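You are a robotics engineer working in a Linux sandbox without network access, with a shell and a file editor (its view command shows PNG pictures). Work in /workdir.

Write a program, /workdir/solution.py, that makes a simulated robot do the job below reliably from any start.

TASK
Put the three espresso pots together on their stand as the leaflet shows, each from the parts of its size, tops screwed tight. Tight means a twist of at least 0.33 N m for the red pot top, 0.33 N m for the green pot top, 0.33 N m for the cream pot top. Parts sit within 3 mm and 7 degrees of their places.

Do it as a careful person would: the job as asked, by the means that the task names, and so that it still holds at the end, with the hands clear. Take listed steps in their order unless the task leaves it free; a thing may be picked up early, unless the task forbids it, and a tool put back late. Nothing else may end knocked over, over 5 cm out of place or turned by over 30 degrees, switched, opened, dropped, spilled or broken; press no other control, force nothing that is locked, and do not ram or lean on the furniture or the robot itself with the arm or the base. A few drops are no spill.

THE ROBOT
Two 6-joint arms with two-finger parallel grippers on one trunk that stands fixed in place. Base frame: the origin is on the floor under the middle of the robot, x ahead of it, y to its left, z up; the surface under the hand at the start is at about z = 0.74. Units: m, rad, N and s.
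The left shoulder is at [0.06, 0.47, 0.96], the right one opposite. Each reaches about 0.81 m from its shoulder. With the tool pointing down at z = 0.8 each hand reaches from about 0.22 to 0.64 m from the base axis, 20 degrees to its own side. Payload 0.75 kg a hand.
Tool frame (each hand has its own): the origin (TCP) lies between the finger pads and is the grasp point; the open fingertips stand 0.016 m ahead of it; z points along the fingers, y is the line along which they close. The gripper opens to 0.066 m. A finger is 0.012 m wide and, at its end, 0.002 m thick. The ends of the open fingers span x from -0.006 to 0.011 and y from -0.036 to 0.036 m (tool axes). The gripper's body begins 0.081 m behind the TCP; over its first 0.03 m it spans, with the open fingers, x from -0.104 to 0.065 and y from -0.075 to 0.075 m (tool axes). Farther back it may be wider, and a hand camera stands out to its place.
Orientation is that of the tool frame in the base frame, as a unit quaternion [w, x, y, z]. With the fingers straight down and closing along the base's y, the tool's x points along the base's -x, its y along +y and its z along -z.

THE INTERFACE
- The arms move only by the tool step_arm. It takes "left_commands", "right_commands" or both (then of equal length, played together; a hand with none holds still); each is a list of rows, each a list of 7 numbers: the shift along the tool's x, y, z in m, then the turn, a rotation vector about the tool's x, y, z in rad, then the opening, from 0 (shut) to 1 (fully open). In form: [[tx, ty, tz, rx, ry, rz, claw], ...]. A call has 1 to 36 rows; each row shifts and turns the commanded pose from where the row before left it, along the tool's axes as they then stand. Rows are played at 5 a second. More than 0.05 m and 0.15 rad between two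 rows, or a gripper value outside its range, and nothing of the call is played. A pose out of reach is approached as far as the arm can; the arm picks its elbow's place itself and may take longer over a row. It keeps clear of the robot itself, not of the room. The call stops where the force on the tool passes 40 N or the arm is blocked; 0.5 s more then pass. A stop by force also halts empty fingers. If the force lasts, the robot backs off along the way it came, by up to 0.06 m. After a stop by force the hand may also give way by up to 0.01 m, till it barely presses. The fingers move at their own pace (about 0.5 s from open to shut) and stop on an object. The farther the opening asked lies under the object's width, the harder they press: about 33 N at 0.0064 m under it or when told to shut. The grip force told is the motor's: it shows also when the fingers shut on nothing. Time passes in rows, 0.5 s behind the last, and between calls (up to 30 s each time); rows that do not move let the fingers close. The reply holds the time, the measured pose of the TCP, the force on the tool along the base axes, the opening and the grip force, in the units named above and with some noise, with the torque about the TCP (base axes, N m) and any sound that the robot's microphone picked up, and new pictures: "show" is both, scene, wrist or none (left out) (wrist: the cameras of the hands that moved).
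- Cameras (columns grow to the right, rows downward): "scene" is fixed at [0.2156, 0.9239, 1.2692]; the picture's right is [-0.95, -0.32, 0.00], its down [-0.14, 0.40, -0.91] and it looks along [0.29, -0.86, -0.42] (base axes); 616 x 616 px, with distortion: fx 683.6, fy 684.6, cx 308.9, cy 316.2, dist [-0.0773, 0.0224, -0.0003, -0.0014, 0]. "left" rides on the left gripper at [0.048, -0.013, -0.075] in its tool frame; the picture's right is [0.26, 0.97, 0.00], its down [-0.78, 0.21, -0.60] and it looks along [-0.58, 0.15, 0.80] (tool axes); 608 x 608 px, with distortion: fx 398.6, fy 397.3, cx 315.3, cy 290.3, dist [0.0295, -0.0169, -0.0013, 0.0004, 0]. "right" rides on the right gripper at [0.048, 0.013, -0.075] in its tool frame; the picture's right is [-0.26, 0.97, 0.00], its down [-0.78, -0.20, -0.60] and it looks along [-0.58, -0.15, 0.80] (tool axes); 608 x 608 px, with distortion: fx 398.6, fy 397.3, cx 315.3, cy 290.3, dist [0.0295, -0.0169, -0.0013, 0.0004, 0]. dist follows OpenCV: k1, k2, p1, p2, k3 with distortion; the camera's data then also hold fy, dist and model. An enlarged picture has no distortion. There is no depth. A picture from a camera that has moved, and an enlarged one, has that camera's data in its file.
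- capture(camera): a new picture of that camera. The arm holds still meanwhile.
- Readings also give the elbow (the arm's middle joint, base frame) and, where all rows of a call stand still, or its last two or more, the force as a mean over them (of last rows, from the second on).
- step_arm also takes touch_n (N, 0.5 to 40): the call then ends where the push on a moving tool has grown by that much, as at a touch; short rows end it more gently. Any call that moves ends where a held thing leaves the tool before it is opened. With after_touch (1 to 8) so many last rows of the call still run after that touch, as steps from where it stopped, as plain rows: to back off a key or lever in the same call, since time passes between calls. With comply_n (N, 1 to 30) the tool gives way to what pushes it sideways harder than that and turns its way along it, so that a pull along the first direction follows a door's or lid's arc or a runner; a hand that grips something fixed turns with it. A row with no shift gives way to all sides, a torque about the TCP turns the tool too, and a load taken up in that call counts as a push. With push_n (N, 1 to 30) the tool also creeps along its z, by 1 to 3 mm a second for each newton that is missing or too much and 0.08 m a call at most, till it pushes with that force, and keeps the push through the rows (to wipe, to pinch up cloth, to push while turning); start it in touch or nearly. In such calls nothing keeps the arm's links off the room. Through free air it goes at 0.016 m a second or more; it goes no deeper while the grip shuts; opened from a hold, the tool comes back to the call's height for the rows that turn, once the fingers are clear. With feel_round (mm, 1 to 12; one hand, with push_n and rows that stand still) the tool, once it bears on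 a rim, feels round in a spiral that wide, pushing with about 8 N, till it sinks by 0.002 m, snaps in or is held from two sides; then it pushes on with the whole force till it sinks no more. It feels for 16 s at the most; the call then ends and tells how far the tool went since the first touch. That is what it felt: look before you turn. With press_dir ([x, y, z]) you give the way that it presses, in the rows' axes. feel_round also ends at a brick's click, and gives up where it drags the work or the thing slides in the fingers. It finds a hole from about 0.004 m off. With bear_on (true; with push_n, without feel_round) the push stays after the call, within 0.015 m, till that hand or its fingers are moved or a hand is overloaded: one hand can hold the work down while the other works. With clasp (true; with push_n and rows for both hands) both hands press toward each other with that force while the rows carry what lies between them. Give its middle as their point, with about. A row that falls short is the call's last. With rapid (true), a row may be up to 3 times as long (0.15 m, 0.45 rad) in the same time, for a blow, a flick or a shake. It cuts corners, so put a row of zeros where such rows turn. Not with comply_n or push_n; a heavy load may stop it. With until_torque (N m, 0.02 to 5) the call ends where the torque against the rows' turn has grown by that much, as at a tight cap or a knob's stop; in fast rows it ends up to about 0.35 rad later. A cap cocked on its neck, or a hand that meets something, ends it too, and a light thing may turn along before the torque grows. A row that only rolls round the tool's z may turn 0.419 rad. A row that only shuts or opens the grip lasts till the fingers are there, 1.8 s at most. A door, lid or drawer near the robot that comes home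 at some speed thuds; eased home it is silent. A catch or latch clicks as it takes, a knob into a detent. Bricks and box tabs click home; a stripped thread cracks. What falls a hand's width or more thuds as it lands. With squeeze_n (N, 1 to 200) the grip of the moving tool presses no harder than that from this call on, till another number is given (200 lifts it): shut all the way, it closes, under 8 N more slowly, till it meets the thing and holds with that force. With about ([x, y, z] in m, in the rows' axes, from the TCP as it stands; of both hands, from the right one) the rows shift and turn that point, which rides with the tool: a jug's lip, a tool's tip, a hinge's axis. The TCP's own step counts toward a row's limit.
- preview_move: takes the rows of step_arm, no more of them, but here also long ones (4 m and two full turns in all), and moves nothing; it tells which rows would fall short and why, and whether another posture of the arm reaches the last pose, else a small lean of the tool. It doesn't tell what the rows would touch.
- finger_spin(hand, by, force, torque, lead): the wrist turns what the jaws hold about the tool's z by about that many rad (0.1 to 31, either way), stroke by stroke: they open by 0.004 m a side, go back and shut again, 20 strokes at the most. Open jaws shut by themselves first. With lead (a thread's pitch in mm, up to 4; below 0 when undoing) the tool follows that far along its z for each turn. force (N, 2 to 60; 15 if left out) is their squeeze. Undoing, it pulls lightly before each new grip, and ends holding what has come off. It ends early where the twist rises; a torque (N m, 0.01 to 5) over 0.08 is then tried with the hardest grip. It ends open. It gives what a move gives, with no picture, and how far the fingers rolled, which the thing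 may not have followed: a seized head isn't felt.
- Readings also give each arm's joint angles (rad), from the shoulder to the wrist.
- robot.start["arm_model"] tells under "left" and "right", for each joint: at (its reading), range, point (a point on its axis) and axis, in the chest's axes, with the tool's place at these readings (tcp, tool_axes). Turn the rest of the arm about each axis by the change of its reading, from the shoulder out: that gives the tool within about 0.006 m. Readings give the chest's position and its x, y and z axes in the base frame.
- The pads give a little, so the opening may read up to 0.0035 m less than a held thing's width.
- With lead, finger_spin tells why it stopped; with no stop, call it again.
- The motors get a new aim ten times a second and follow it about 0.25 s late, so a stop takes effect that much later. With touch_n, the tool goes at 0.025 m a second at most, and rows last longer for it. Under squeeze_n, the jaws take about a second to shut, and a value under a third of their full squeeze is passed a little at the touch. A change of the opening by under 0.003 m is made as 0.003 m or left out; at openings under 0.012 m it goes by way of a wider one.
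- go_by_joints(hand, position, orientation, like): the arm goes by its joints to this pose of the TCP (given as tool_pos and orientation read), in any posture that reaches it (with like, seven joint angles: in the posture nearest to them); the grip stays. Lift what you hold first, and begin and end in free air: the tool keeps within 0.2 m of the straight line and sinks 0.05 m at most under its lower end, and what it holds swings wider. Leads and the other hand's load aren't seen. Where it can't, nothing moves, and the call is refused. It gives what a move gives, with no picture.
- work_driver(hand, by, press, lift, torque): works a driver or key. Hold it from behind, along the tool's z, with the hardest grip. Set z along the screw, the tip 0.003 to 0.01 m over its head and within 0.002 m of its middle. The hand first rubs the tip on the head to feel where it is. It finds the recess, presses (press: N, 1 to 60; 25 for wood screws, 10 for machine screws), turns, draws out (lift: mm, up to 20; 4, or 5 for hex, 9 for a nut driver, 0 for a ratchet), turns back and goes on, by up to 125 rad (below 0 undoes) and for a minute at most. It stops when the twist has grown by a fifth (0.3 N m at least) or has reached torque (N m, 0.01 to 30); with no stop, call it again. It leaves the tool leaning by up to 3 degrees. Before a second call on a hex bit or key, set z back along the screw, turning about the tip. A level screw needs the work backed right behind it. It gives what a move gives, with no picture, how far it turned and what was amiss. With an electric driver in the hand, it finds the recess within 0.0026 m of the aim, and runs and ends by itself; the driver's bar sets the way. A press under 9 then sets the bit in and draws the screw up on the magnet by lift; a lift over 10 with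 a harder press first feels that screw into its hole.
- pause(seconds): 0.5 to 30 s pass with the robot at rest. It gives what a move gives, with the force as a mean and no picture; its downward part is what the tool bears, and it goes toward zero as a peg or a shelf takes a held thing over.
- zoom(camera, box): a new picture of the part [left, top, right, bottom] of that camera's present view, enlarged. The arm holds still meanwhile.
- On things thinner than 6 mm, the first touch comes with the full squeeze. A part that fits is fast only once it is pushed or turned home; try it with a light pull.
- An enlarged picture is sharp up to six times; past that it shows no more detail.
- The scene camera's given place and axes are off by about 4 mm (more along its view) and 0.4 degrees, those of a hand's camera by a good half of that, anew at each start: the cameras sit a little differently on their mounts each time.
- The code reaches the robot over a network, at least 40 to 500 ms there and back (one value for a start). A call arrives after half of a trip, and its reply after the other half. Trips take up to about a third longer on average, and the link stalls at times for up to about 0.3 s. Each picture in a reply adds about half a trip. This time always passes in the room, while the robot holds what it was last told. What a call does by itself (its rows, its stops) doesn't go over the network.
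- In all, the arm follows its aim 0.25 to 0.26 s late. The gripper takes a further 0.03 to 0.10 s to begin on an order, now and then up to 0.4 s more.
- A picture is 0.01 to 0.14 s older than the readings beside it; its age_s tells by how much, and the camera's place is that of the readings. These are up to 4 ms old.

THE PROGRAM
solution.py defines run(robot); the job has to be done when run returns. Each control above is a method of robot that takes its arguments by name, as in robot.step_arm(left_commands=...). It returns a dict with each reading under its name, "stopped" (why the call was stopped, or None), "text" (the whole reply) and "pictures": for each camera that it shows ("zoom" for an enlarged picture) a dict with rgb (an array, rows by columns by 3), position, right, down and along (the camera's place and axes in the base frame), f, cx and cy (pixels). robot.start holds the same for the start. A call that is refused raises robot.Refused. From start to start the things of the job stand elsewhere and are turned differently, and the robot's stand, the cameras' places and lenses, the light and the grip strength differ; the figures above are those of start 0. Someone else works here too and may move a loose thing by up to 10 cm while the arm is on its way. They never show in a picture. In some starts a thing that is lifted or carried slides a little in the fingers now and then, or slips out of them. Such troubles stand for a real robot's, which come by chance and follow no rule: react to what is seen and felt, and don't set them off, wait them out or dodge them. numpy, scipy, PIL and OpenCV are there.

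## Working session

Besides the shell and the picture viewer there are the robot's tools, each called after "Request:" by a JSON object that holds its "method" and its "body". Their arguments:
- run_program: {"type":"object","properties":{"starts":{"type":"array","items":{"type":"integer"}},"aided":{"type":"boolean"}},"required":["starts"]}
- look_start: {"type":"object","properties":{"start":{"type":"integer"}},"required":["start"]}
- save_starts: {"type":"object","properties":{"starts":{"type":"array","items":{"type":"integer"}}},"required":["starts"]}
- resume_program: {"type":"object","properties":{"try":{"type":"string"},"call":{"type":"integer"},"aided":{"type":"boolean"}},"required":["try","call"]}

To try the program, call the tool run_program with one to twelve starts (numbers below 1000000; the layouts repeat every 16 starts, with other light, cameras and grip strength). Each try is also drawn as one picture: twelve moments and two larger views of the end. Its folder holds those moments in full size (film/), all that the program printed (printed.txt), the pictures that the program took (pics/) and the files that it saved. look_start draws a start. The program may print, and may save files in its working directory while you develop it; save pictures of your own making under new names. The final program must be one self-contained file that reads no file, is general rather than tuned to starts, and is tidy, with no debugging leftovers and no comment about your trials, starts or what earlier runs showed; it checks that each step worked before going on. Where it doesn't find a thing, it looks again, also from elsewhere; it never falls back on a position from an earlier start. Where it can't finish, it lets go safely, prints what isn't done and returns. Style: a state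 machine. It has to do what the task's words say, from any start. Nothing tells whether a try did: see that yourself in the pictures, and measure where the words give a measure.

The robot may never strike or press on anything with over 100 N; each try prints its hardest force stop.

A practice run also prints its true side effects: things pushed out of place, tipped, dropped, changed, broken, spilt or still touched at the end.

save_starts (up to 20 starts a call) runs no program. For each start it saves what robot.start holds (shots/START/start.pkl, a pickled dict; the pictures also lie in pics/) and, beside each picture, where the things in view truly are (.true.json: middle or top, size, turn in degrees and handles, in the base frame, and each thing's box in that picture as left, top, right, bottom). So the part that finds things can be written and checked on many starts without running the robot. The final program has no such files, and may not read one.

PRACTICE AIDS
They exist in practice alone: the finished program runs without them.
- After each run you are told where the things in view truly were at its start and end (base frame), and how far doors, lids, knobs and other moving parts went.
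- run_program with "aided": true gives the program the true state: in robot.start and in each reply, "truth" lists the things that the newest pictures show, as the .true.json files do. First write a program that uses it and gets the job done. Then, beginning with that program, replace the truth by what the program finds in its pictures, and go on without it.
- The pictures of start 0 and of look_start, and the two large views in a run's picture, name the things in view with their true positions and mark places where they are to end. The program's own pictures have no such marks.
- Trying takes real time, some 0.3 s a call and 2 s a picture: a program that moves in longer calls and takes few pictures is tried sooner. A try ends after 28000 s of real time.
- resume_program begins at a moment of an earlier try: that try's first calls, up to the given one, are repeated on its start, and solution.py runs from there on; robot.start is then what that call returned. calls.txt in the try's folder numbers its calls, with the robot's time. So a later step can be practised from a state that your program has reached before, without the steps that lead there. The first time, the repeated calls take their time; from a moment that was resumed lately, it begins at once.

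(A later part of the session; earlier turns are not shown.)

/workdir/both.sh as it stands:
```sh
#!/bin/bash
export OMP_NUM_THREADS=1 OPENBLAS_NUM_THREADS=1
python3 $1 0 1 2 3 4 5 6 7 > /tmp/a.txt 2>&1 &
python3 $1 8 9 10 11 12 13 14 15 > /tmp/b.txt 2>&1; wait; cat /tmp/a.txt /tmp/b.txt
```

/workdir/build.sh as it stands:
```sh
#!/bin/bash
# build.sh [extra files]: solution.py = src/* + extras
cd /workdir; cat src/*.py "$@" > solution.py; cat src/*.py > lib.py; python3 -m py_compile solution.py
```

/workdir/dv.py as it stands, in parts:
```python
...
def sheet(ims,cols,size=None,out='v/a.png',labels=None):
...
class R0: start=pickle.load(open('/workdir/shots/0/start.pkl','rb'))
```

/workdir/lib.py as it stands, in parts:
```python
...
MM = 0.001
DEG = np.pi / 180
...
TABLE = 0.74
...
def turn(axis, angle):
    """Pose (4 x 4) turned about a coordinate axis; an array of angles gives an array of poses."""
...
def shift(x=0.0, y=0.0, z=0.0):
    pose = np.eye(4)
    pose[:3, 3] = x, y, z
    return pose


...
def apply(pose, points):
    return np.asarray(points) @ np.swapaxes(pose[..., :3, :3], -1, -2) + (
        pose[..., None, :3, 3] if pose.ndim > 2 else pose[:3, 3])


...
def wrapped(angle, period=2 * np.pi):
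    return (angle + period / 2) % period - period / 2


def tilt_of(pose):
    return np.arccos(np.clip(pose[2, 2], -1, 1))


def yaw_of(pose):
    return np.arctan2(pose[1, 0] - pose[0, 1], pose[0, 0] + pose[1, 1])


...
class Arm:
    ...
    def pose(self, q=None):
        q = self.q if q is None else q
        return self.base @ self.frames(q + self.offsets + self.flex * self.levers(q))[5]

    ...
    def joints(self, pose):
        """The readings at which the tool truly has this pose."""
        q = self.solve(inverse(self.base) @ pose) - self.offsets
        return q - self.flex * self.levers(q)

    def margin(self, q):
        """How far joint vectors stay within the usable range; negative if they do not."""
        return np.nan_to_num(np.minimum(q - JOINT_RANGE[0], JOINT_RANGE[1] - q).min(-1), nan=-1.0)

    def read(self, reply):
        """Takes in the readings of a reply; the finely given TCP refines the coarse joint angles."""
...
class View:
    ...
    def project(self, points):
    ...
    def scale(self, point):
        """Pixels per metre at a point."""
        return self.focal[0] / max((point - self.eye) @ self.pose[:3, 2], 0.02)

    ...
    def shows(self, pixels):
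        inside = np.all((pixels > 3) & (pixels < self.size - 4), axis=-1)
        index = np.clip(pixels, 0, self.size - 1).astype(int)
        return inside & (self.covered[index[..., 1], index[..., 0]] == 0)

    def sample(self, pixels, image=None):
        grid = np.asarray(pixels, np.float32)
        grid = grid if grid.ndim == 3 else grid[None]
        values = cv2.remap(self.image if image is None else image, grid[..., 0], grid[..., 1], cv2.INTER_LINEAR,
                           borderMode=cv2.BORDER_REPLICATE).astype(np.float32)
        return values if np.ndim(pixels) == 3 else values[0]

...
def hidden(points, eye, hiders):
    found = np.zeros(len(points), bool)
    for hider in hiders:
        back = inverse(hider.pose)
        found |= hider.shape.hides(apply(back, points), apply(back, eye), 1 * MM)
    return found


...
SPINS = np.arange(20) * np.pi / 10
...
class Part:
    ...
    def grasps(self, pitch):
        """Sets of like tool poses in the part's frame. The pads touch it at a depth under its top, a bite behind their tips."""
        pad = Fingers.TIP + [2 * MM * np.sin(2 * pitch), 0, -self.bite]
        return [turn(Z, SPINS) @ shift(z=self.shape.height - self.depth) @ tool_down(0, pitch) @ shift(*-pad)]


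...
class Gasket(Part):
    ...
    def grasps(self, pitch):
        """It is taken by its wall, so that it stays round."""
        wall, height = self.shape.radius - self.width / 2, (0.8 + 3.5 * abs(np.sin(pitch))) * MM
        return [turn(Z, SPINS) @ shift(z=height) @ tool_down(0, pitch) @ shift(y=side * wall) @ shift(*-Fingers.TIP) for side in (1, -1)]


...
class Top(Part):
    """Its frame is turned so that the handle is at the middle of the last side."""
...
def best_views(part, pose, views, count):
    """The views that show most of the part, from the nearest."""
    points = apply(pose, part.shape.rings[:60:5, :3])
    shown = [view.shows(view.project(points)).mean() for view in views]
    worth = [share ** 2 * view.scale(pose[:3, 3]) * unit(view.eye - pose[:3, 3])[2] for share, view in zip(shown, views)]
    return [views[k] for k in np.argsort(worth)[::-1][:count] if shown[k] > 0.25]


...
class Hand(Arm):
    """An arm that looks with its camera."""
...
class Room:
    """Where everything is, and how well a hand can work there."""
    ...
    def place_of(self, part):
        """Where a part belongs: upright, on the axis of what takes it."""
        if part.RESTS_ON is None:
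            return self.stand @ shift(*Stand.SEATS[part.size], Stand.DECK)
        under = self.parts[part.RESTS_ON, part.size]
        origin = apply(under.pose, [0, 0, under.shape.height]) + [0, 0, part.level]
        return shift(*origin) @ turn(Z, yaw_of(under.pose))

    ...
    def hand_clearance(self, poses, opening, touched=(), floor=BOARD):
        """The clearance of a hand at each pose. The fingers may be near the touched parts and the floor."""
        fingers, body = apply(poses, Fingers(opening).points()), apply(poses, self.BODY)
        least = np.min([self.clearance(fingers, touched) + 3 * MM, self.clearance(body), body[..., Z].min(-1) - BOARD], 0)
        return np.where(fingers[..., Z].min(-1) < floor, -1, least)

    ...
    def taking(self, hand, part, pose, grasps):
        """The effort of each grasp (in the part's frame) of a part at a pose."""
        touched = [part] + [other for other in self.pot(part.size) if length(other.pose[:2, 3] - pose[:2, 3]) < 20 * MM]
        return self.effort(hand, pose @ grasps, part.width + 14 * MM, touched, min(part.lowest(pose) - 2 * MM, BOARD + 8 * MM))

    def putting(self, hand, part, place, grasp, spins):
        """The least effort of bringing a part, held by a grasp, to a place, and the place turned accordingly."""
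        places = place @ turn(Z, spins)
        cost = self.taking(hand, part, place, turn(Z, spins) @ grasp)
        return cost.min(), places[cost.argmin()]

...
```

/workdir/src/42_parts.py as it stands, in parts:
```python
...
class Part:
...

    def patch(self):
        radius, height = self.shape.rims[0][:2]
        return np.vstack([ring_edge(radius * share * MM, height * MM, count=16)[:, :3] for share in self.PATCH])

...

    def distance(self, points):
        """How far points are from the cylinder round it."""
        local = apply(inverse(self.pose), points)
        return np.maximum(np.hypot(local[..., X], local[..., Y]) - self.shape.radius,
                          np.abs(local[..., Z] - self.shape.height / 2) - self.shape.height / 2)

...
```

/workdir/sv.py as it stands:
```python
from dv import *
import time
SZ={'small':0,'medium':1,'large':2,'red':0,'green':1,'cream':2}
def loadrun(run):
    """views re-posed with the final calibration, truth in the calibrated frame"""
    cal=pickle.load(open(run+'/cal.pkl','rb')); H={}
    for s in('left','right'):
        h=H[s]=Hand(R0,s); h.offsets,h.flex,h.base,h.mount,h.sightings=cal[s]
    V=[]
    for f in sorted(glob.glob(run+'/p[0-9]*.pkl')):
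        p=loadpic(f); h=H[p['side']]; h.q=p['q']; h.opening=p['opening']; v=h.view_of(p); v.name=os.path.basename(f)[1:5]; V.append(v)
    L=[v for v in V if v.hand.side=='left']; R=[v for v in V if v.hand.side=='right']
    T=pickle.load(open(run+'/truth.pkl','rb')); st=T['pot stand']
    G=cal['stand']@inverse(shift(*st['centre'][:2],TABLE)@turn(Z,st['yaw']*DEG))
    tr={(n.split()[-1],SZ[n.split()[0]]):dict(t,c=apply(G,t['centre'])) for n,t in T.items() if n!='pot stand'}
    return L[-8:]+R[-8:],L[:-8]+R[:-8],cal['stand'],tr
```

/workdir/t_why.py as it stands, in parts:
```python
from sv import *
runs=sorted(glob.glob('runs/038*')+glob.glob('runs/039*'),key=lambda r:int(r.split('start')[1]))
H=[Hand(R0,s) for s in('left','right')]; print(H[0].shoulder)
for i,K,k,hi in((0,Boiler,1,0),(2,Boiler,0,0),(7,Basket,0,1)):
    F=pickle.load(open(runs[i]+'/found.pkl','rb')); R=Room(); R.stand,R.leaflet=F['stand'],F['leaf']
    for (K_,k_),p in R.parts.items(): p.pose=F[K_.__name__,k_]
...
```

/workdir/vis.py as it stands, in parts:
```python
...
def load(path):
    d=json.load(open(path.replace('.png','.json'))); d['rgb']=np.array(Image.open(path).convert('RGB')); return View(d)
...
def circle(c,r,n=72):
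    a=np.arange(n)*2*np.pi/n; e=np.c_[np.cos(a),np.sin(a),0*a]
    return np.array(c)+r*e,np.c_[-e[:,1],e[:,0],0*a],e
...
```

View /workdir/start0/pics/000_scene.png

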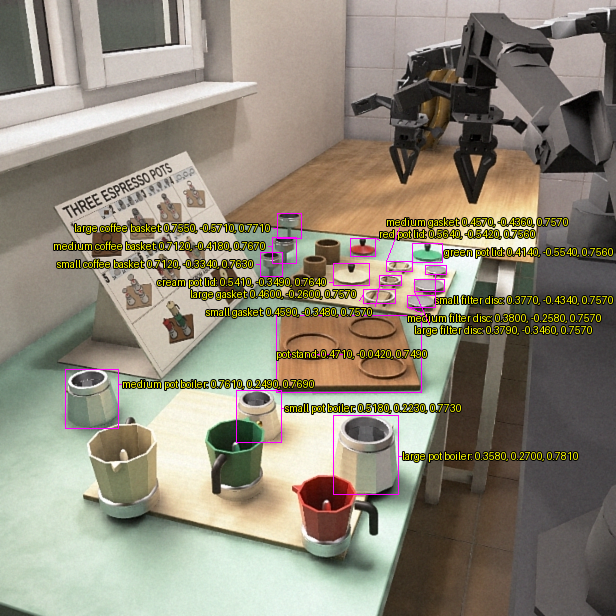

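```bash
cd /workdir; ls runs/036_start0 | head -20; for r in 030 034 035 036; do echo == $r; awk '/^def sight/{f=1} f' runs/${r}_start0/solution.py | tail -n +3; done; cat runs/036_start0/printed.txt | cut -c1-170 | tail -32
```

```text
calls.txt
ck0649.pkl
film
film.png
inch.txt
lag.jsonl
log.jsonl
p0476_right.pkl
p0492_right.pkl
p0507_right.pkl
p0522_right.pkl
p0539_right.pkl
p0555_right.pkl
p0571_right.pkl
p0587_right.pkl
p0595_right.pkl
p0604_right.pkl
p0612_right.pkl
p0620_right.pkl
p0628_right.pkl
== 030
def run(robot):
    robot=Rec(robot); s=restore(robot,'029_start0/ck0437.pkl'); robot.scene=s.scene
    P=s.parts; h,o=s.hands; k=2; b=P['top',k]; bo=P['boiler',k]; c=bo.pose[:3,3]; H=b.shape.height
    side_watch(s,o,c+[0,0,.08])
    seat=shift(*bo.pose[:3,3])@shift(z=bo.shape.height-.003)
    az=h.heading_to(c)
    G=max((s.tool_for(h,b,seat,az+d) for d in np.arange(-2,2,.05)),key=lambda G:min(h.margin(h.joints(shift(z=z)@G)) for z in(0,.06))); hd=np.arctan2(-G[0,1],G[1,1])
    print(h.joints(G))
    s.go(h,shift(z=.07)@G,0); h.glide(shift(z=.025)@G,speed=.4,rest=1)
    s.held(h,b,h.look(),(.002,.002,.002,.05,.05,.05)); s.watch(o,c+[0,0,.09],.1); scenezoom(robot,c+[0,0,.09],.08)
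    G=s.tool_for(h,b,seat,hd); p2=b.grip[:3,3]
    h.glide(shift(z=.016)@G,speed=.3); print(h.settle(shift(z=.015)@G,p2,across=.0005,along=.002)); rep(h,'above',G,p2); s.watch(o,c+[0,0,.07],.05); scenezoom(robot,c+[0,0,.09],.08); checkpoint(robot,s)
    print('left',mm(h.sink(G,p2))); rep(h,'down',G,p2); s.watch(o,c+[0,0,.07],.05); checkpoint(robot,s)
    h.grip(.016,rest=1); s.watch(o,c+[0,0,.07],.05); h.glide(shift(z=.03)@G,speed=.3); s.watch(o,c+[0,0,.07],.1); checkpoint(robot,s)
== 034
def run(robot):
    robot=Rec(robot); s=restore(robot,'030_start0/ck0461.pkl'); robot.scene=s.scene
    P=s.parts; h,o=s.hands; k=2; b=P['top',k]; bo=P['boiler',k]; c=bo.pose[:3,3]; H=b.shape.height
    b.pose=shift(*c)@shift(z=bo.shape.height-.003)@turn(Z,yaw_of(h.pose()@b.grip))
    lean=.68; half=.42; az=h.heading_to(c); pt=hub(lean); h.claw=.036/FULL_OPENING
    rim=apply(b.pose,[0,0,H])
    V=h.facing(rim-[0,0,.02],.15,tool_down(az,lean-.2)); h.glide(shift(z=.03)@h.pose(),speed=.5); s.go(h,V)
    f=s.measure(h,b,spread=(.003,.003,.003,.03,.03,.3)); print('top',f.support,mm(between(b.pose,f.pose))); b.pose=f.pose; rim=apply(b.pose,[0,0,H])
    G=spread_pose(rim,az+half,lean); print(h.joints(G),h.joints(spread_pose(rim,az,lean)))
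    h.glide(shift(z=.035)@G,speed=.7); h.settle(shift(z=.025)@G,pt,across=.001,along=.006,tries=3); h.glide(G,speed=.2); h.settle(G,pt,across=.001,along=.002,tries=3); rep(h,'in',G,pt)
    s.rim=rim; checkpoint(robot,s)
    def arc(a,b_): return h.joints(np.array([spread_pose(rim,az+x,lean) for x in np.linspace(a,b_,9)]))
    for n in range(3):
        h.grip(.066,rest=1); rep(h,'spread',G,pt); s.watch(o,c+[0,0,.07],.1)
        q=h.joints(G)
        for F in(10,20):
            h.send([q+h.lag(q,h.rising)+h.trim+strain(h,q,pt,F)]*2); rep(h,'press',G,pt)
        s.watch(o,c+[0,0,.07],.1)
        for a,b_ in((half,0),(0,-half)):
            loaded(h,arc(a,b_),pt,20); rep(h,'turn',spread_pose(rim,az+b_,lean),pt); s.watch(o,c+[0,0,.07],.1)
        q=arc(-half,-half)[0]; h.send([q+h.lag(q,h.rising)+h.trim]*2); rep(h,'relieved',spread_pose(rim,az-half,lean),pt)
        h.grip(.036,rest=1); h.follow(arc(-half,half),rest=1); rep(h,'back',G,pt); h.settle(G,pt,across=.001,along=.002,tries=3); rep(h,'in',G,pt)
    checkpoint(robot,s)
== 035
def run(robot):
    robot=Rec(robot); s=restore(robot,'034_start0/ck0470.pkl'); robot.scene=s.scene
    P=s.parts; h,o=s.hands; k=2; b=P['top',k]; bo=P['boiler',k]; c=bo.pose[:3,3]; H=b.shape.height
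    lean=.68; half=.42; az=h.heading_to(c); pt=hub(lean); rim=s.rim
    def arc(a,b_): return h.joints(np.array([spread_pose(rim,az+x,lean) for x in np.linspace(a,b_,9)]))
    def rp(t,G):
        r=h.reply; e=h.aim-h.q-h.lag(h.q,h.rising)-h.trim
        print(t,robot.n,'off',mm(-h.miss(G,pt)[:3]),np.round(-h.miss(G,pt)[3:]*1e3).astype(int).tolist(),'e',np.round(e*1e3).astype(int).tolist(),'Fz',r['left_force'][2],'Tz',r['left_wrist_torque'][2],'op',mm(h.opening))
    for n in range(6):
        G=spread_pose(rim,az+half,lean); q=h.joints(G)
        h.claw=.052/FULL_OPENING; h.send([q+h.lag(q,h.rising)+h.trim+strain(h,q,pt,F) for F in(0,0,5,10)])
        h.claw=.058/FULL_OPENING; h.send([q+h.lag(q,h.rising)+h.trim+strain(h,q,pt,F) for F in(18,24,24)]); rp('press',G)
        s.watch(o,c+[0,0,.07],.1)
        loaded(h,arc(half,-half),pt,24); rp('turn',spread_pose(rim,az-half,lean)); s.watch(o,c+[0,0,.07],.1)
        q=arc(-half,-half)[0]; h.claw=.052/FULL_OPENING; h.send([q+h.lag(q,h.rising)+h.trim+strain(h,q,pt,F) for F in(12,0,0)])
        h.grip(.034,rest=1); rp('free',spread_pose(rim,az-half,lean))
        h.follow(arc(-half,half),rest=1); h.settle(G,pt,across=.001,along=.002,tries=2); rp('in',G)
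    s.watch(o,c+[0,0,.07],.1)
    checkpoint(robot,s)
== 036
def run(robot):
    robot=Rec(robot); s=restore(robot,'034_start0/ck0470.pkl'); robot.scene=s.scene
    P=s.parts; h,o=s.hands; k=2; b=P['top',k]; bo=P['boiler',k]; c=bo.pose[:3,3]; H=b.shape.height
    lean=.85; half=.42; az=h.heading_to(c); pt=hub(lean); rim=s.rim.copy()
    def arc(a,b_): return h.joints(np.array([spread_pose(rim,az+x,lean) for x in np.linspace(a,b_,9)]))
    def rp(t,G):
        r=h.reply; e=h.aim-h.q-h.lag(h.q,h.rising)-h.trim
        print(t,robot.n,'off',mm(-h.miss(G,pt)[:3]),np.round(-h.miss(G,pt)[3:]*1e3).astype(int).tolist(),'e',np.round(e*1e3).astype(int).tolist(),'F %.0f %.0f'%(np.hypot(*r['left_force'][:2]),r['left_force'][2]),'Tz',r['left_wrist_torque'][2],'op',mm(h.opening))
    G=spread_pose(rim,az+half,lean); print(h.joints(G)); h.glide(G,speed=.4); h.settle(G,pt,across=.001,along=.002,tries=3)
    for n in range(22):
        rim[2]=s.rim[2]-min(.006,.00036*n)
        G=spread_pose(rim,az+half,lean); q=h.joints(G); Fp=14 if n<13 else 22
        try:
            h.claw=.051/FULL_OPENING; h.send([q+h.lag(q,h.rising)+h.trim+strain(h,q,pt,F) for F in(0,0,4,8)])
            h.claw=.057/FULL_OPENING; h.send([q+h.lag(q,h.rising)+h.trim+strain(h,q,pt,F) for F in(12,Fp)])
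            if n%4==0: rp('press',G)
            loaded(h,arc(half,-half),pt,Fp); rp('turn %d'%n,spread_pose(rim,az-half,lean))
            if n%2==0 or n>14: s.watch(o,c+[0,0,.07],.1)
            q=arc(-half,-half)[0]; h.claw=.051/FULL_OPENING; h.send([q+h.lag(q,h.rising)+h.trim+strain(h,q,pt,F) for F in(8,0)])
        except Trouble as e: print(n,'stop')
        h.grip(.034,rest=1)
        h.follow(np.vstack([h.q,arc(-half,half)]),rest=1); h.settle(G,pt,across=.001,along=.002,tries=2)
    s.watch(o,c+[0,0,.07],.1)
    checkpoint(robot,s)
[-0.9149  0.8521  0.9809  0.6733  0.6826 -0.8757]
press 474 off [-2.9, 1.4, -1.4] [0, 7, -2] e [1, 45, -2, -12, 23, 4] F 6 5 Tz -0.26 op 51.9
turn 0 475 off [-0.3, 2.7, -1.5] [5, 5, 9] e [-1, 40, 6, 6, 20, 9] F 17 17 Tz 0.29 op 52.4
turn 1 484 off [-0.0, 2.2, -0.4] [8, -2, -5] e [-2, 37, 17, 7, 9, -4] F 18 16 Tz 0.28 op 54.5
turn 2 491 off [0.4, 1.9, -0.4] [13, -2, -10] e [-2, 32, 28, -1, 0, 0] F 17 14 Tz 0.3 op 54.3
turn 3 499 off [-0.9, 0.6, -0.7] [17, -8, -10] e [3, 34, 25, -12, 6, 6] F 15 15 Tz 0.26 op 53.0
press 505 off [-0.8, -1.1, -0.9] [0, -5, -1] e [3, 32, 18, -25, 17, 10] F 14 16 Tz -0.26 op 52.6
turn 4 506 off [-1.2, 1.2, -0.4] [12, 2, 0] e [2, 38, 18, -5, 9, 14] F 13 15 Tz 0.29 op 53.6
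turn 5 514 off [-1.1, 2.5, -0.8] [12, 3, -2] e [-1, 39, 14, -1, 7, 8] F 13 14 Tz 0.31 op 53.8
turn 6 521 off [-0.7, 1.6, -0.3] [9, 6, 5] e [1, 37, 19, -5, 9, 20] F 14 16 Tz 0.32 op 54.7
turn 7 530 off [-0.9, 1.7, 0.1] [14, 6, -1] e [0, 36, 25, -11, 0, 21] F 15 14 Tz 0.23 op 54.9
press 537 off [-1.2, 0.7, -1.7] [8, -2, -1] e [2, 35, 14, -23, 12, 4] F 2 15 Tz -0.03 op 50.9
turn 8 538 off [-2.2, 2.8, 0.2] [14, 5, -3] e [0, 43, 10, -3, 4, 10] F 15 16 Tz 0.31 op 54.9
turn 9 547 off [-0.1, 2.0, 0.2] [5, 7, -2] e [-3, 36, 22, 7, 2, 6] F 19 15 Tz 0.27 op 54.9
turn 10 554 off [-0.9, 1.6, -0.9] [16, -15, -17] e [1, 38, 15, 0, 10, -16] F 15 14 Tz 0.28 op 52.8
turn 11 563 off [-1.0, 2.3, 0.1] [7, 4, 1] e [-1, 41, 11, 6, 11, 6] F 14 15 Tz 0.27 op 54.0
press 569 off [-0.1, 0.8, -1.1] [17, -6, -9] e [1, 33, 20, -21, 10, -13] F 3 14 Tz -0.24 op 51.7
turn 12 570 off [-0.3, 1.3, -0.8] [14, -16, -18] e [0, 35, 19, 3, 9, -19] F 15 15 Tz 0.33 op 52.4
turn 13 579 off [-1.1, 3.2, -0.2] [16, 1, -6] e [-1, 60, 27, 1, 11, 8] F 20 22 Tz 0.27 op 53.8
turn 14 586 off [-1.4, 3.6, 0.5] [14, -7, -12] e [-2, 65, 17, 12, 17, -12] F 20 22 Tz 0.36 op 54.9
turn 15 594 off [0.2, 3.7, 0.5] [8, 9, 0] e [-5, 59, 29, 13, 9, 6] F 19 22 Tz 0.59 op 54.3
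press 602 off [-1.1, 1.0, -1.1] [-3, 6, 6] e [0, 57, 24, -21, 23, 8] F 16 24 Tz 0.1 op 51.5
turn 16 603 off [-2.5, 3.3, -0.5] [5, 11, -1] e [-2, 65, 13, 24, 18, -2] F 12 20 Tz 0.72 op 51.9
turn 17 611 off [-0.3, 4.6, 0.5] [13, 5, 1] e [-4, 64, 21, 5, 15, 10] F 21 23 Tz 0.88 op 54.1
turn 18 619 off [0.3, 4.0, 0.7] [9, 9, -3] e [-6, 58, 32, 12, 4, 6] F 23 23 Tz 0.83 op 53.6
turn 19 627 off [-1.0, 4.4, 0.5] [11, 11, 6] e [-3, 65, 19, 5, 15, 18] F 21 22 Tz 0.79 op 53.8
press 634 off [0.5, 1.1, 0.0] [-1, -5, 3] e [0, 56, 24, -34, 27, 12] F 13 26 Tz -0.14 op 52.8
turn 20 635 off [-0.4, 4.4, 0.7] [8, 5, 1] e [-5, 64, 19, 14, 16, 3] F 18 23 Tz 0.66 op 54.0
turn 21 643 off [0.4, 4.3, 1.1] [10, 10, -2] e [-6, 59, 32, 9, 4, 10] F 13 22 Tz 0.75 op 54.3
```

```bash
cd /workdir; ./build.sh; cat > t_dbg.py <<'E'
from sv import *
runs=sorted(glob.glob('runs/038*')+glob.glob('runs/039*'),key=lambda r:int(r.split('start')[1]))
H=[Hand(R0,s) for s in('left','right')]
for i,K,k in((0,Boiler,1),(2,Boiler,0),(7,Basket,0)):
    F=pickle.load(open(runs[i]+'/found.pkl','rb')); R=Room(); R.stand,R.leaflet=F['stand'],F['leaf']; R.bare=F['bare']
    for (K_,k_),p in R.parts.items():
        p.pose=F[K_.__name__,k_]
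        if p.pose is not None and tilt_of(p.pose)<5*DEG: p.pose=shift(*p.pose[:3,3])@turn(Z,yaw_of(p.pose))
    p=R.parts[K,k]; print(i,p.name,p.pose[:3,3],tilt_of(p.pose)/DEG,R.leaflet[:3,3],yaw_of(R.leaflet))
    for h in H:
      for pitch in (.6,.7,.8,.9,1.0):
        G=p.pose@p.grasps(pitch)[0]; q=h.joints(G); q2=h.joints(shift(z=.03)@G); m=np.minimum(h.margin(q),h.margin(q2))
        if m.max()>-1:
            j=m.argmax(); print(h.side,pitch,q[j],'m %.2f'%m[j],'gap',R.hand_clearance(G[j:j+1],p.width+.014,[p],.735),R.taking(h,p,p.pose,p.grasps(pitch)[0]).min(),R.putting(h,p,R.place_of(p),p.grasps(pitch)[0][j],p.SPINS)[0])
E
python3 t_dbg.py
```

```text
0 medium boiler [0.77  0.246 0.741] 0.0 [ 0.727 -0.078  0.742] 0.010742282093296508
left 0.8 [-0.342  1.248  0.499  0.23   0.616 -0.319] m -0.08 gap [0.041] inf 0.6103971529070594
left 0.9 [-0.346  1.167  0.717  0.394  0.394 -0.485] m 0.00 gap [0.043] inf 0.544233195073291
left 1.0 [-0.255  1.137  0.84  -0.809  0.252  0.911] m 0.00 gap [0.032] inf 0.44267093915491945
2 small boiler [0.783 0.305 0.741] 0.0 [0.659 0.01  0.742] -0.08133704570513631
left 0.8 [-0.259  1.232  0.555  0.236  0.575 -0.323] m -0.06 gap [0.017] inf 0.0
left 0.9 [-0.263  1.164  0.749  0.409  0.365 -0.499] m 0.01 gap [0.017] inf 0.0
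left 1.0 [-0.172  1.139  0.86  -0.894  0.242  1.002] m -0.01 gap [0.032] inf 0.0
7 small basket [ 0.746 -0.19   0.747] 0.0 [0.779 0.103 0.742] -0.04823076415963466
right 0.8 [ 0.406  1.197  0.62  -0.13   0.53   0.177] m -0.03 gap [0.016] inf inf
right 0.9 [ 0.408  1.137  0.798 -0.238  0.317  0.285] m 0.03 gap [0.009] inf inf
right 1.0 [ 0.314  1.139  0.856  1.01   0.312 -1.162] m 0.03 gap [-0.001] inf inf
```

```bash
cd /workdir; cp -r src /tmp/src_ctx6; cat > t_mint.py <<'E'
from sv import *
runs=sorted(glob.glob('runs/038*')+glob.glob('runs/039*'),key=lambda r:int(r.split('start')[1]))
for i in map(int,sys.argv[1:]):
    V,C,stand,tr=loadrun(runs[i]); F=pickle.load(open(runs[i]+'/found.pkl','rb')); out=[]
    # hue histogram of the table plane
    P=np.array([(x,y,TABLE) for x in np.arange(.29,.66,.005) for y in np.arange(-.5,.5,.005)]); H=[]
    for v in V:
        px=v.project(P); c=v.sample(px[:30000])[v.shows(px[:30000])]+1; H.append(np.log(c[:,::2]/c[:,1:2]))
    for sl in (slice(0,8),slice(8,16)):
        h=np.vstack(H[sl]); hist,e=np.histogram(h[:,0],np.arange(-.4,.3,.04)); out.append(' '.join('%2d'%(99*x/len(h)) for x in hist))
    print(i,' | '.join(out),len(F['bare']))
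    # handles
    for k in range(3):
        t=Top(k); pose=F['Top',k]; poses=pose@turn(Z,SPINS[::2]); t.pose=pose
        pts=apply(poses@turn(Z,t.HANDLE),np.array([[t.shape.radius+d*MM,0,t.shape.height-7*MM] for d in(8,12,16,20)])).reshape(-1,3); sc=np.zeros(10)
        for v in best_views(t,pose,V,3):
            px=v.project(pts); sh=v.shows(px)&~hidden(pts,v.eye,[t]); b=v.sample(px).mean(1); 
            sc+=(sh*np.where(b<.45*np.median(b[sh]),1,-.3)).reshape(10,4).sum(1)
        j=sc.argmax(); print('    top',k,np.sort(sc)[-2:], 'yaw err %.0f'%(wrapped(yaw_of(poses[j])-tr['top',k]['yaw']*DEG)/DEG) if ('top',k) in tr else '',end='')
    print()
E
./both.sh t_mint.py
```

```text
0  0  0  0  0  5 11  9  9  9 20  5  5  4  2  2  5  3 |  0  0  0  0  0  0 16  9  2  2  7  6  8 15  3  3  7 64
    top 0 [0.2 6.7]     top 1 [0.2 6.7]     top 2 [0.2 6.7] 
1  0  0  0  0  0  2 19 23  3  1  9  8  4  2  0  0  2 |  0  0  0  0  0  3 28 16  1  2  7  6  8  7  2  4  3 83
    top 0 [0.2 2.7]     top 1 [-1.5  5.7]     top 2 [-1.2  8. ] 
2  0  0  0  0  0  0 10 21  4  9 15  5  3  8  2  0  0 |  0  0  0  0  0  2 29 11  2  1  7  6  8  8  4  1  1 54
    top 0 [0.2 4.1]     top 1 [-1.1 11. ]     top 2 [-2.4  2.9] 
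3  0  0  0  0  0  8 23  7  0  1 14 11  6  3  1  0  4 |  0  0  0  0  0  1 19 15  1  1  6 14  9  8  4  1  1 75
    top 0 [2.7 6.7]     top 1 [0.1 1.4]     top 2 [-2.1 12. ] 
4  0  0  0  0  0  0  2 21 15  3 12 12  6  4  4  2  0 |  0  0  0  0  0  0 13 11  6  8 10  6  6  5  6  3  6 46
    top 0 [-1.1  8. ]     top 1 [1.5 4. ]     top 2 [-1.5  6.8] 
5  0  0  0  0  0  0 17 15  1  1  8 10  8  8  6  0  0 |  0  0  0  0  0 16 21  2  0  1  4  5  5 19  1  2  1 61
    top 0 [-1.1  5.4]     top 1 [-1.8  2.4]     top 2 [-2.4  0.3] 
6  0  0  0  0  8 15 10  2  3 21  7  5  4  4  3  3  1 |  0  0  0  0  0  7 19  4  0  3 12 10  7  4  5  5 10 118
    top 0 [-1.1  0.2]     top 1 [-1.1 -1.1]     top 2 [-2.4  6.8] 
7  0  0  0  0  0  0  8 15  5  0  2  5 10 11 10  3  3 |  0  0  0  0  0  1 13 21  0  3  9  8  8  8  5  3  2 76
    top 0 [-1.2  0.2]     top 1 [1.5 8. ]     top 2 [-2.4 -1.2] 
8  0  0  0  0  0  0  0  1 14 21 12 13  6  5  4  5  1 |  0  0  0  0  0  0 21  9  1 12 18  3  3  4  3  2  2 5
    top 0 [-2.4  5.4]     top 1 [2.7 2.7]     top 2 [-1.8  3.4] 
9  0  0  0  0  0  2  7  9  3  5 20  6  5  4  4  4  8 |  0  0  0  0  0  0  5 15 11  3 14  8  5  6  3  3  2 31
    top 0 [0.1 4. ]     top 1 [-1.1  0.3]     top 2 [-1. 12.] 
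10  0  0  0  0  3 15 21  6  1  3 13  8  9  1  0  0  5 |  0  0  0  1 12 17  4  0  0  7 15  8  3  1  2  5 12 112
    top 0 [-1.2  4. ]     top 1 [0.2 1.5]     top 2 [-1.7  5.5] 
11  0  0  0  0  3 10  7  3  2  4 10 17 12  2  0  1  4 |  0  0  0  0  0  5 10  7  5 12 16  3  5  5  1  2  3 39
    top 0 [-1.1  8. ]     top 1 [0.2 0.2]     top 2 [2.8 5.5] 
12  0  0  0  0  1 10 19  7  2  2 11 10 10  3  0  0  5 |  0  0  0  0  0  0 15 15  4  4 14  5  6  4  2  1  1 65
    top 0 [-1.5  4.1]     top 1 [0. 0.]     top 2 [-1.2  8. ] 
13  0  0  0  0  0  4  8 15  6 11 19  5  5  3  0  1  2 |  0  0  0  0  0  0 16 20  2  1  7 10  9  6  6  0  1 40
    top 0 [-0.2  5. ]     top 1 [-0.8  0.8]     top 2 [-1.4  5.7] 
14  0  0  0  0  0  0 12 21  9  0  3 14  7  7  6  0  0 |  0  0  0  0  0  0  1 17 16  5 10  5  5  3  5  1  1 39
    top 0 [-0.9  1.5]     top 1 [2.2 2.9]     top 2 [-1.1  9. ] 
15  0  0  0  0 15 18  3  0  2  9 15  9  3  0  1  8  7 |  0  0  0  0  8 22  9  4  0  6  9 10 10  1  1  1  6 66
    top 0 [-1.2  8. ]     top 1 [-0.3  0.1]     top 2 [-1.2  2.8] 
```

```bash
cd /workdir; cat > t_han.py <<'E'
from sv import *
runs=sorted(glob.glob('runs/038*')+glob.glob('runs/039*'),key=lambda r:int(r.split('start')[1]))
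ims=[];lab=[]
for i in map(int,sys.argv[1:]):
    V,C,stand,tr=loadrun(runs[i]); F=pickle.load(open(runs[i]+'/found.pkl','rb'))
    for k in range(3):
        t=Top(k); pose=F['Top',k]
        if tilt_of(pose)<7*DEG: pose=shift(*pose[:3,3])@turn(Z,yaw_of(pose))
        poses=pose@turn(Z,SPINS[::2]); t.pose=pose
        pts=apply(poses@turn(Z,t.HANDLE),np.array([[t.shape.radius+d*MM,s*MM,t.shape.height-7*MM] for d in(8,12,16,20) for s in(-2,2)])).reshape(-1,3); sc=np.zeros(10)
        B=best_views(t,pose,V,3)
        for v in B:
            px=v.project(pts); sh=v.shows(px)&~hidden(pts,v.eye,[t]); b=np.log(v.sample(px).max(1)+1)
            sc+=(sh*np.clip(np.median(b[sh])-b-.15,-.15,.6)).reshape(10,-1).mean(1)
        j=sc.argmax(); v=B[0]; c=v.project(apply(pose,[0,0,.06])); r=.075*v.scale(pose[:3,3]); M=np.array([[100/r,0,100-c[0]*100/r],[0,100/r,100-c[1]*100/r]])
        im=cv2.warpAffine(v.rgb,M,(200,200))
        for n,u in enumerate(v.project(pts)): cv2.circle(im,(M@[*u,1]).astype(int).tolist(),1,(255,0,0) if n//8==j else (0,0,255),-1)
        ims.append(im); lab.append('%d %.2f %.2f'%(i,*np.sort(sc)[-2:]))
sheet(ims,8,labels=lab)
E
python3 t_han.py 0 1 2 3 4 5 6 7 8 9 10 11 12 13 14 15
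```

```text
(no output)
```

View /workdir/v/a.png

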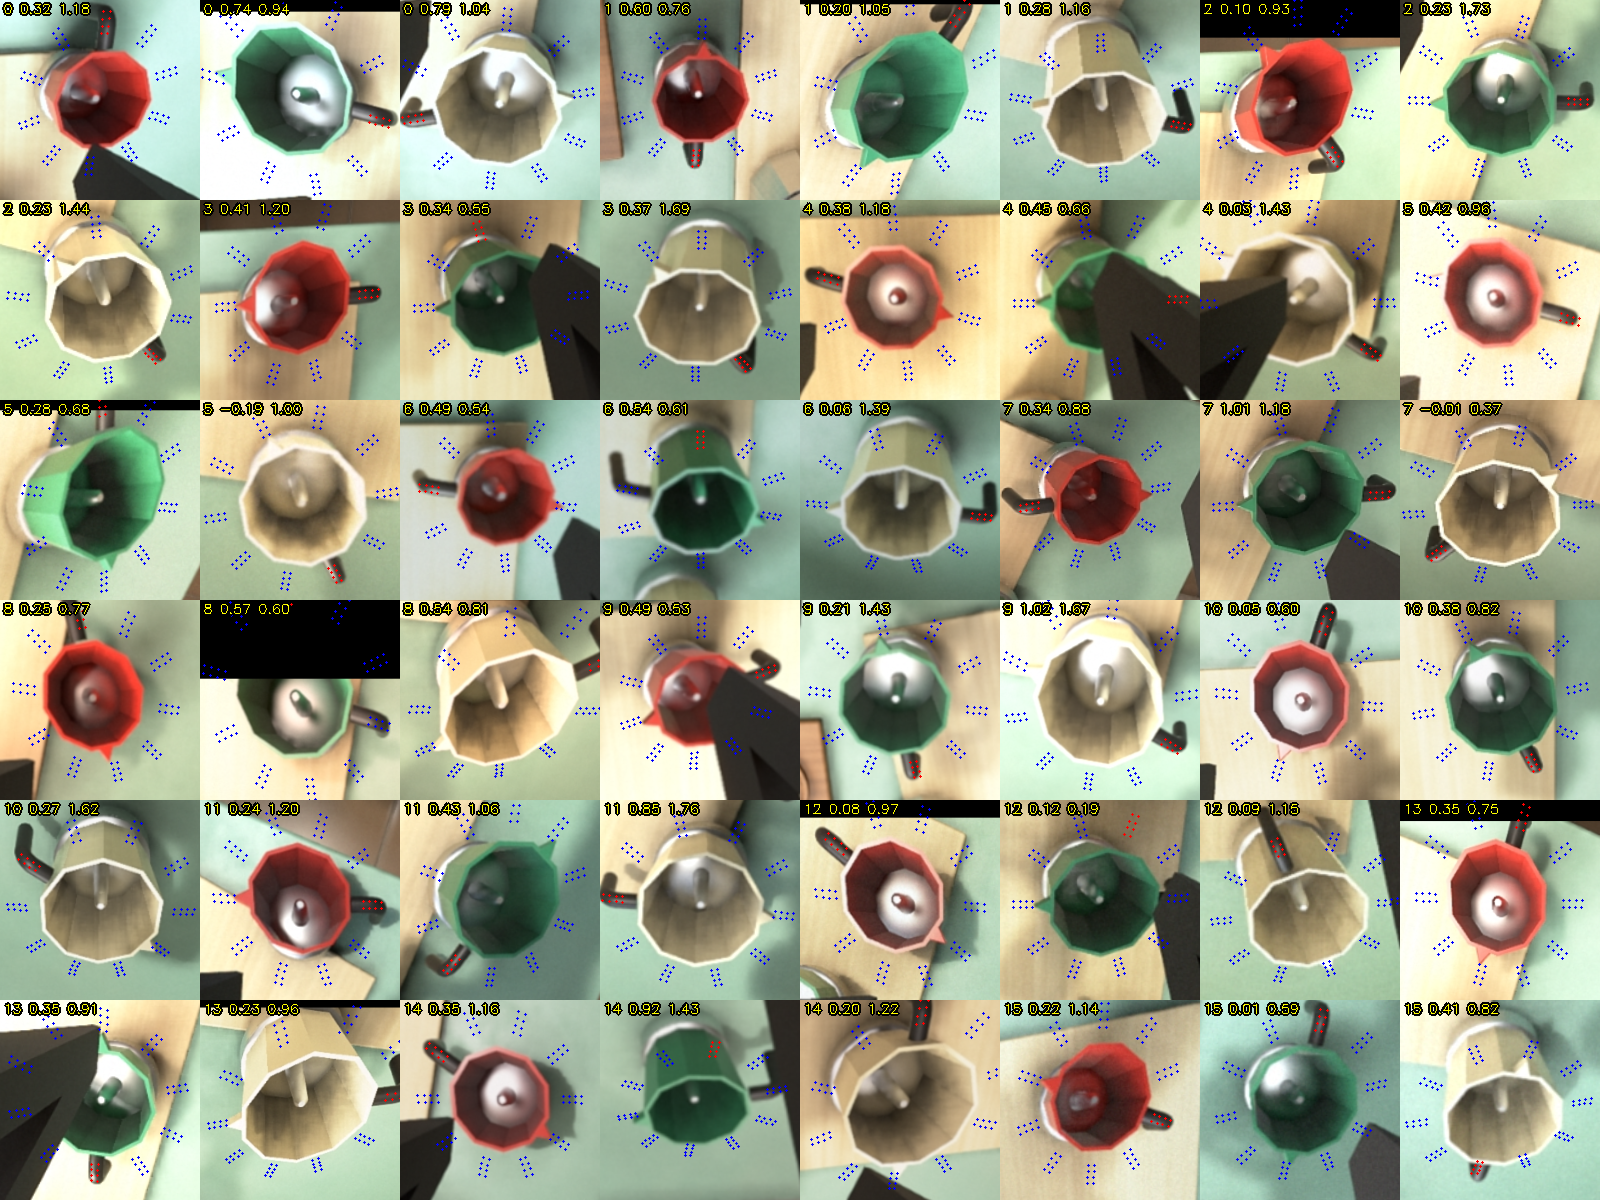

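```bash
cd /workdir; python3 - <<'E'
import re
def sub(path,a,b,n=1):
    s=open(path).read(); assert a in s,(path,a); open(path,'w').write(s.replace(a,b,n))
sub('src/42_parts.py','''    def distance(self, points):
        handle =''','''    def oriented(self, pose, views):
        """The pose turned by whole sides, so that the handle is where the views show a dark grey stripe."""
        poses, score = pose @ turn(Z, SPINS[::2]), np.r_[0.1, np.zeros(9)]
        stripes = [(self.shape.radius + out * MM, side * MM, self.shape.height - 7 * MM)
                   for side in (-10, 0, 10) for out in (8, 12, 16, 20)]
        for view in views:
            pixels = view.project(apply(poses @ turn(Z, self.HANDLE), stripes))
            left, middle, right = np.log(view.sample(pixels) + 8).reshape(10, 3, 4, 3).swapaxes(0, 1)
            darker = np.clip(np.minimum(left.max(-1), right.max(-1)) - middle.max(-1), -0.1, 0.6)
            score += (darker * (np.ptp(middle, axis=-1) < 0.35) * view.shows(pixels)[:, 4:8]).mean(1)
        return poses[score.argmax()]

    def distance(self, points):
        handle =''')
sub('src/42_parts.py','''    def patch(self):''','''    def oriented(self, pose, views):
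        """The pose turned to agree with the views; most parts look the same all round."""
        return pose

    def patch(self):''')
E
./build.sh; cat > t_han.py <<'E'
from sv import *
runs=sorted(glob.glob('runs/038*')+glob.glob('runs/039*'),key=lambda r:int(r.split('start')[1]))
ims=[];lab=[]
for i in map(int,sys.argv[1:]):
    V,C,stand,tr=loadrun(runs[i]); F=pickle.load(open(runs[i]+'/found.pkl','rb'))
    for k in range(3):
        t=Top(k); pose=F['Top',k]
        if tilt_of(pose)<7*DEG: pose=shift(*pose[:3,3])@turn(Z,yaw_of(pose))
        B=best_views(t,pose,V,3); P=t.oriented(pose,B)
        v=B[0]; c=v.project(apply(pose,[0,0,.06])); r=.075*v.scale(pose[:3,3]); M=np.array([[70/r,0,70-c[0]*70/r],[0,70/r,70-c[1]*70/r]])
        im=cv2.warpAffine(v.rgb,M,(140,140))
        cv2.circle(im,(M@[*v.project(apply(P@turn(Z,t.HANDLE),[t.shape.radius+.014,0,t.shape.height-.007])),1]).astype(int).tolist(),3,(255,255,0),-1)
        ims.append(im); lab.append('%d'%i)
sheet(ims,9,labels=lab)
E
python3 t_han.py 0 1 2 3 4 5 6 7 8 9 10 11 12 13 14 15
```

```text
(no output)
```

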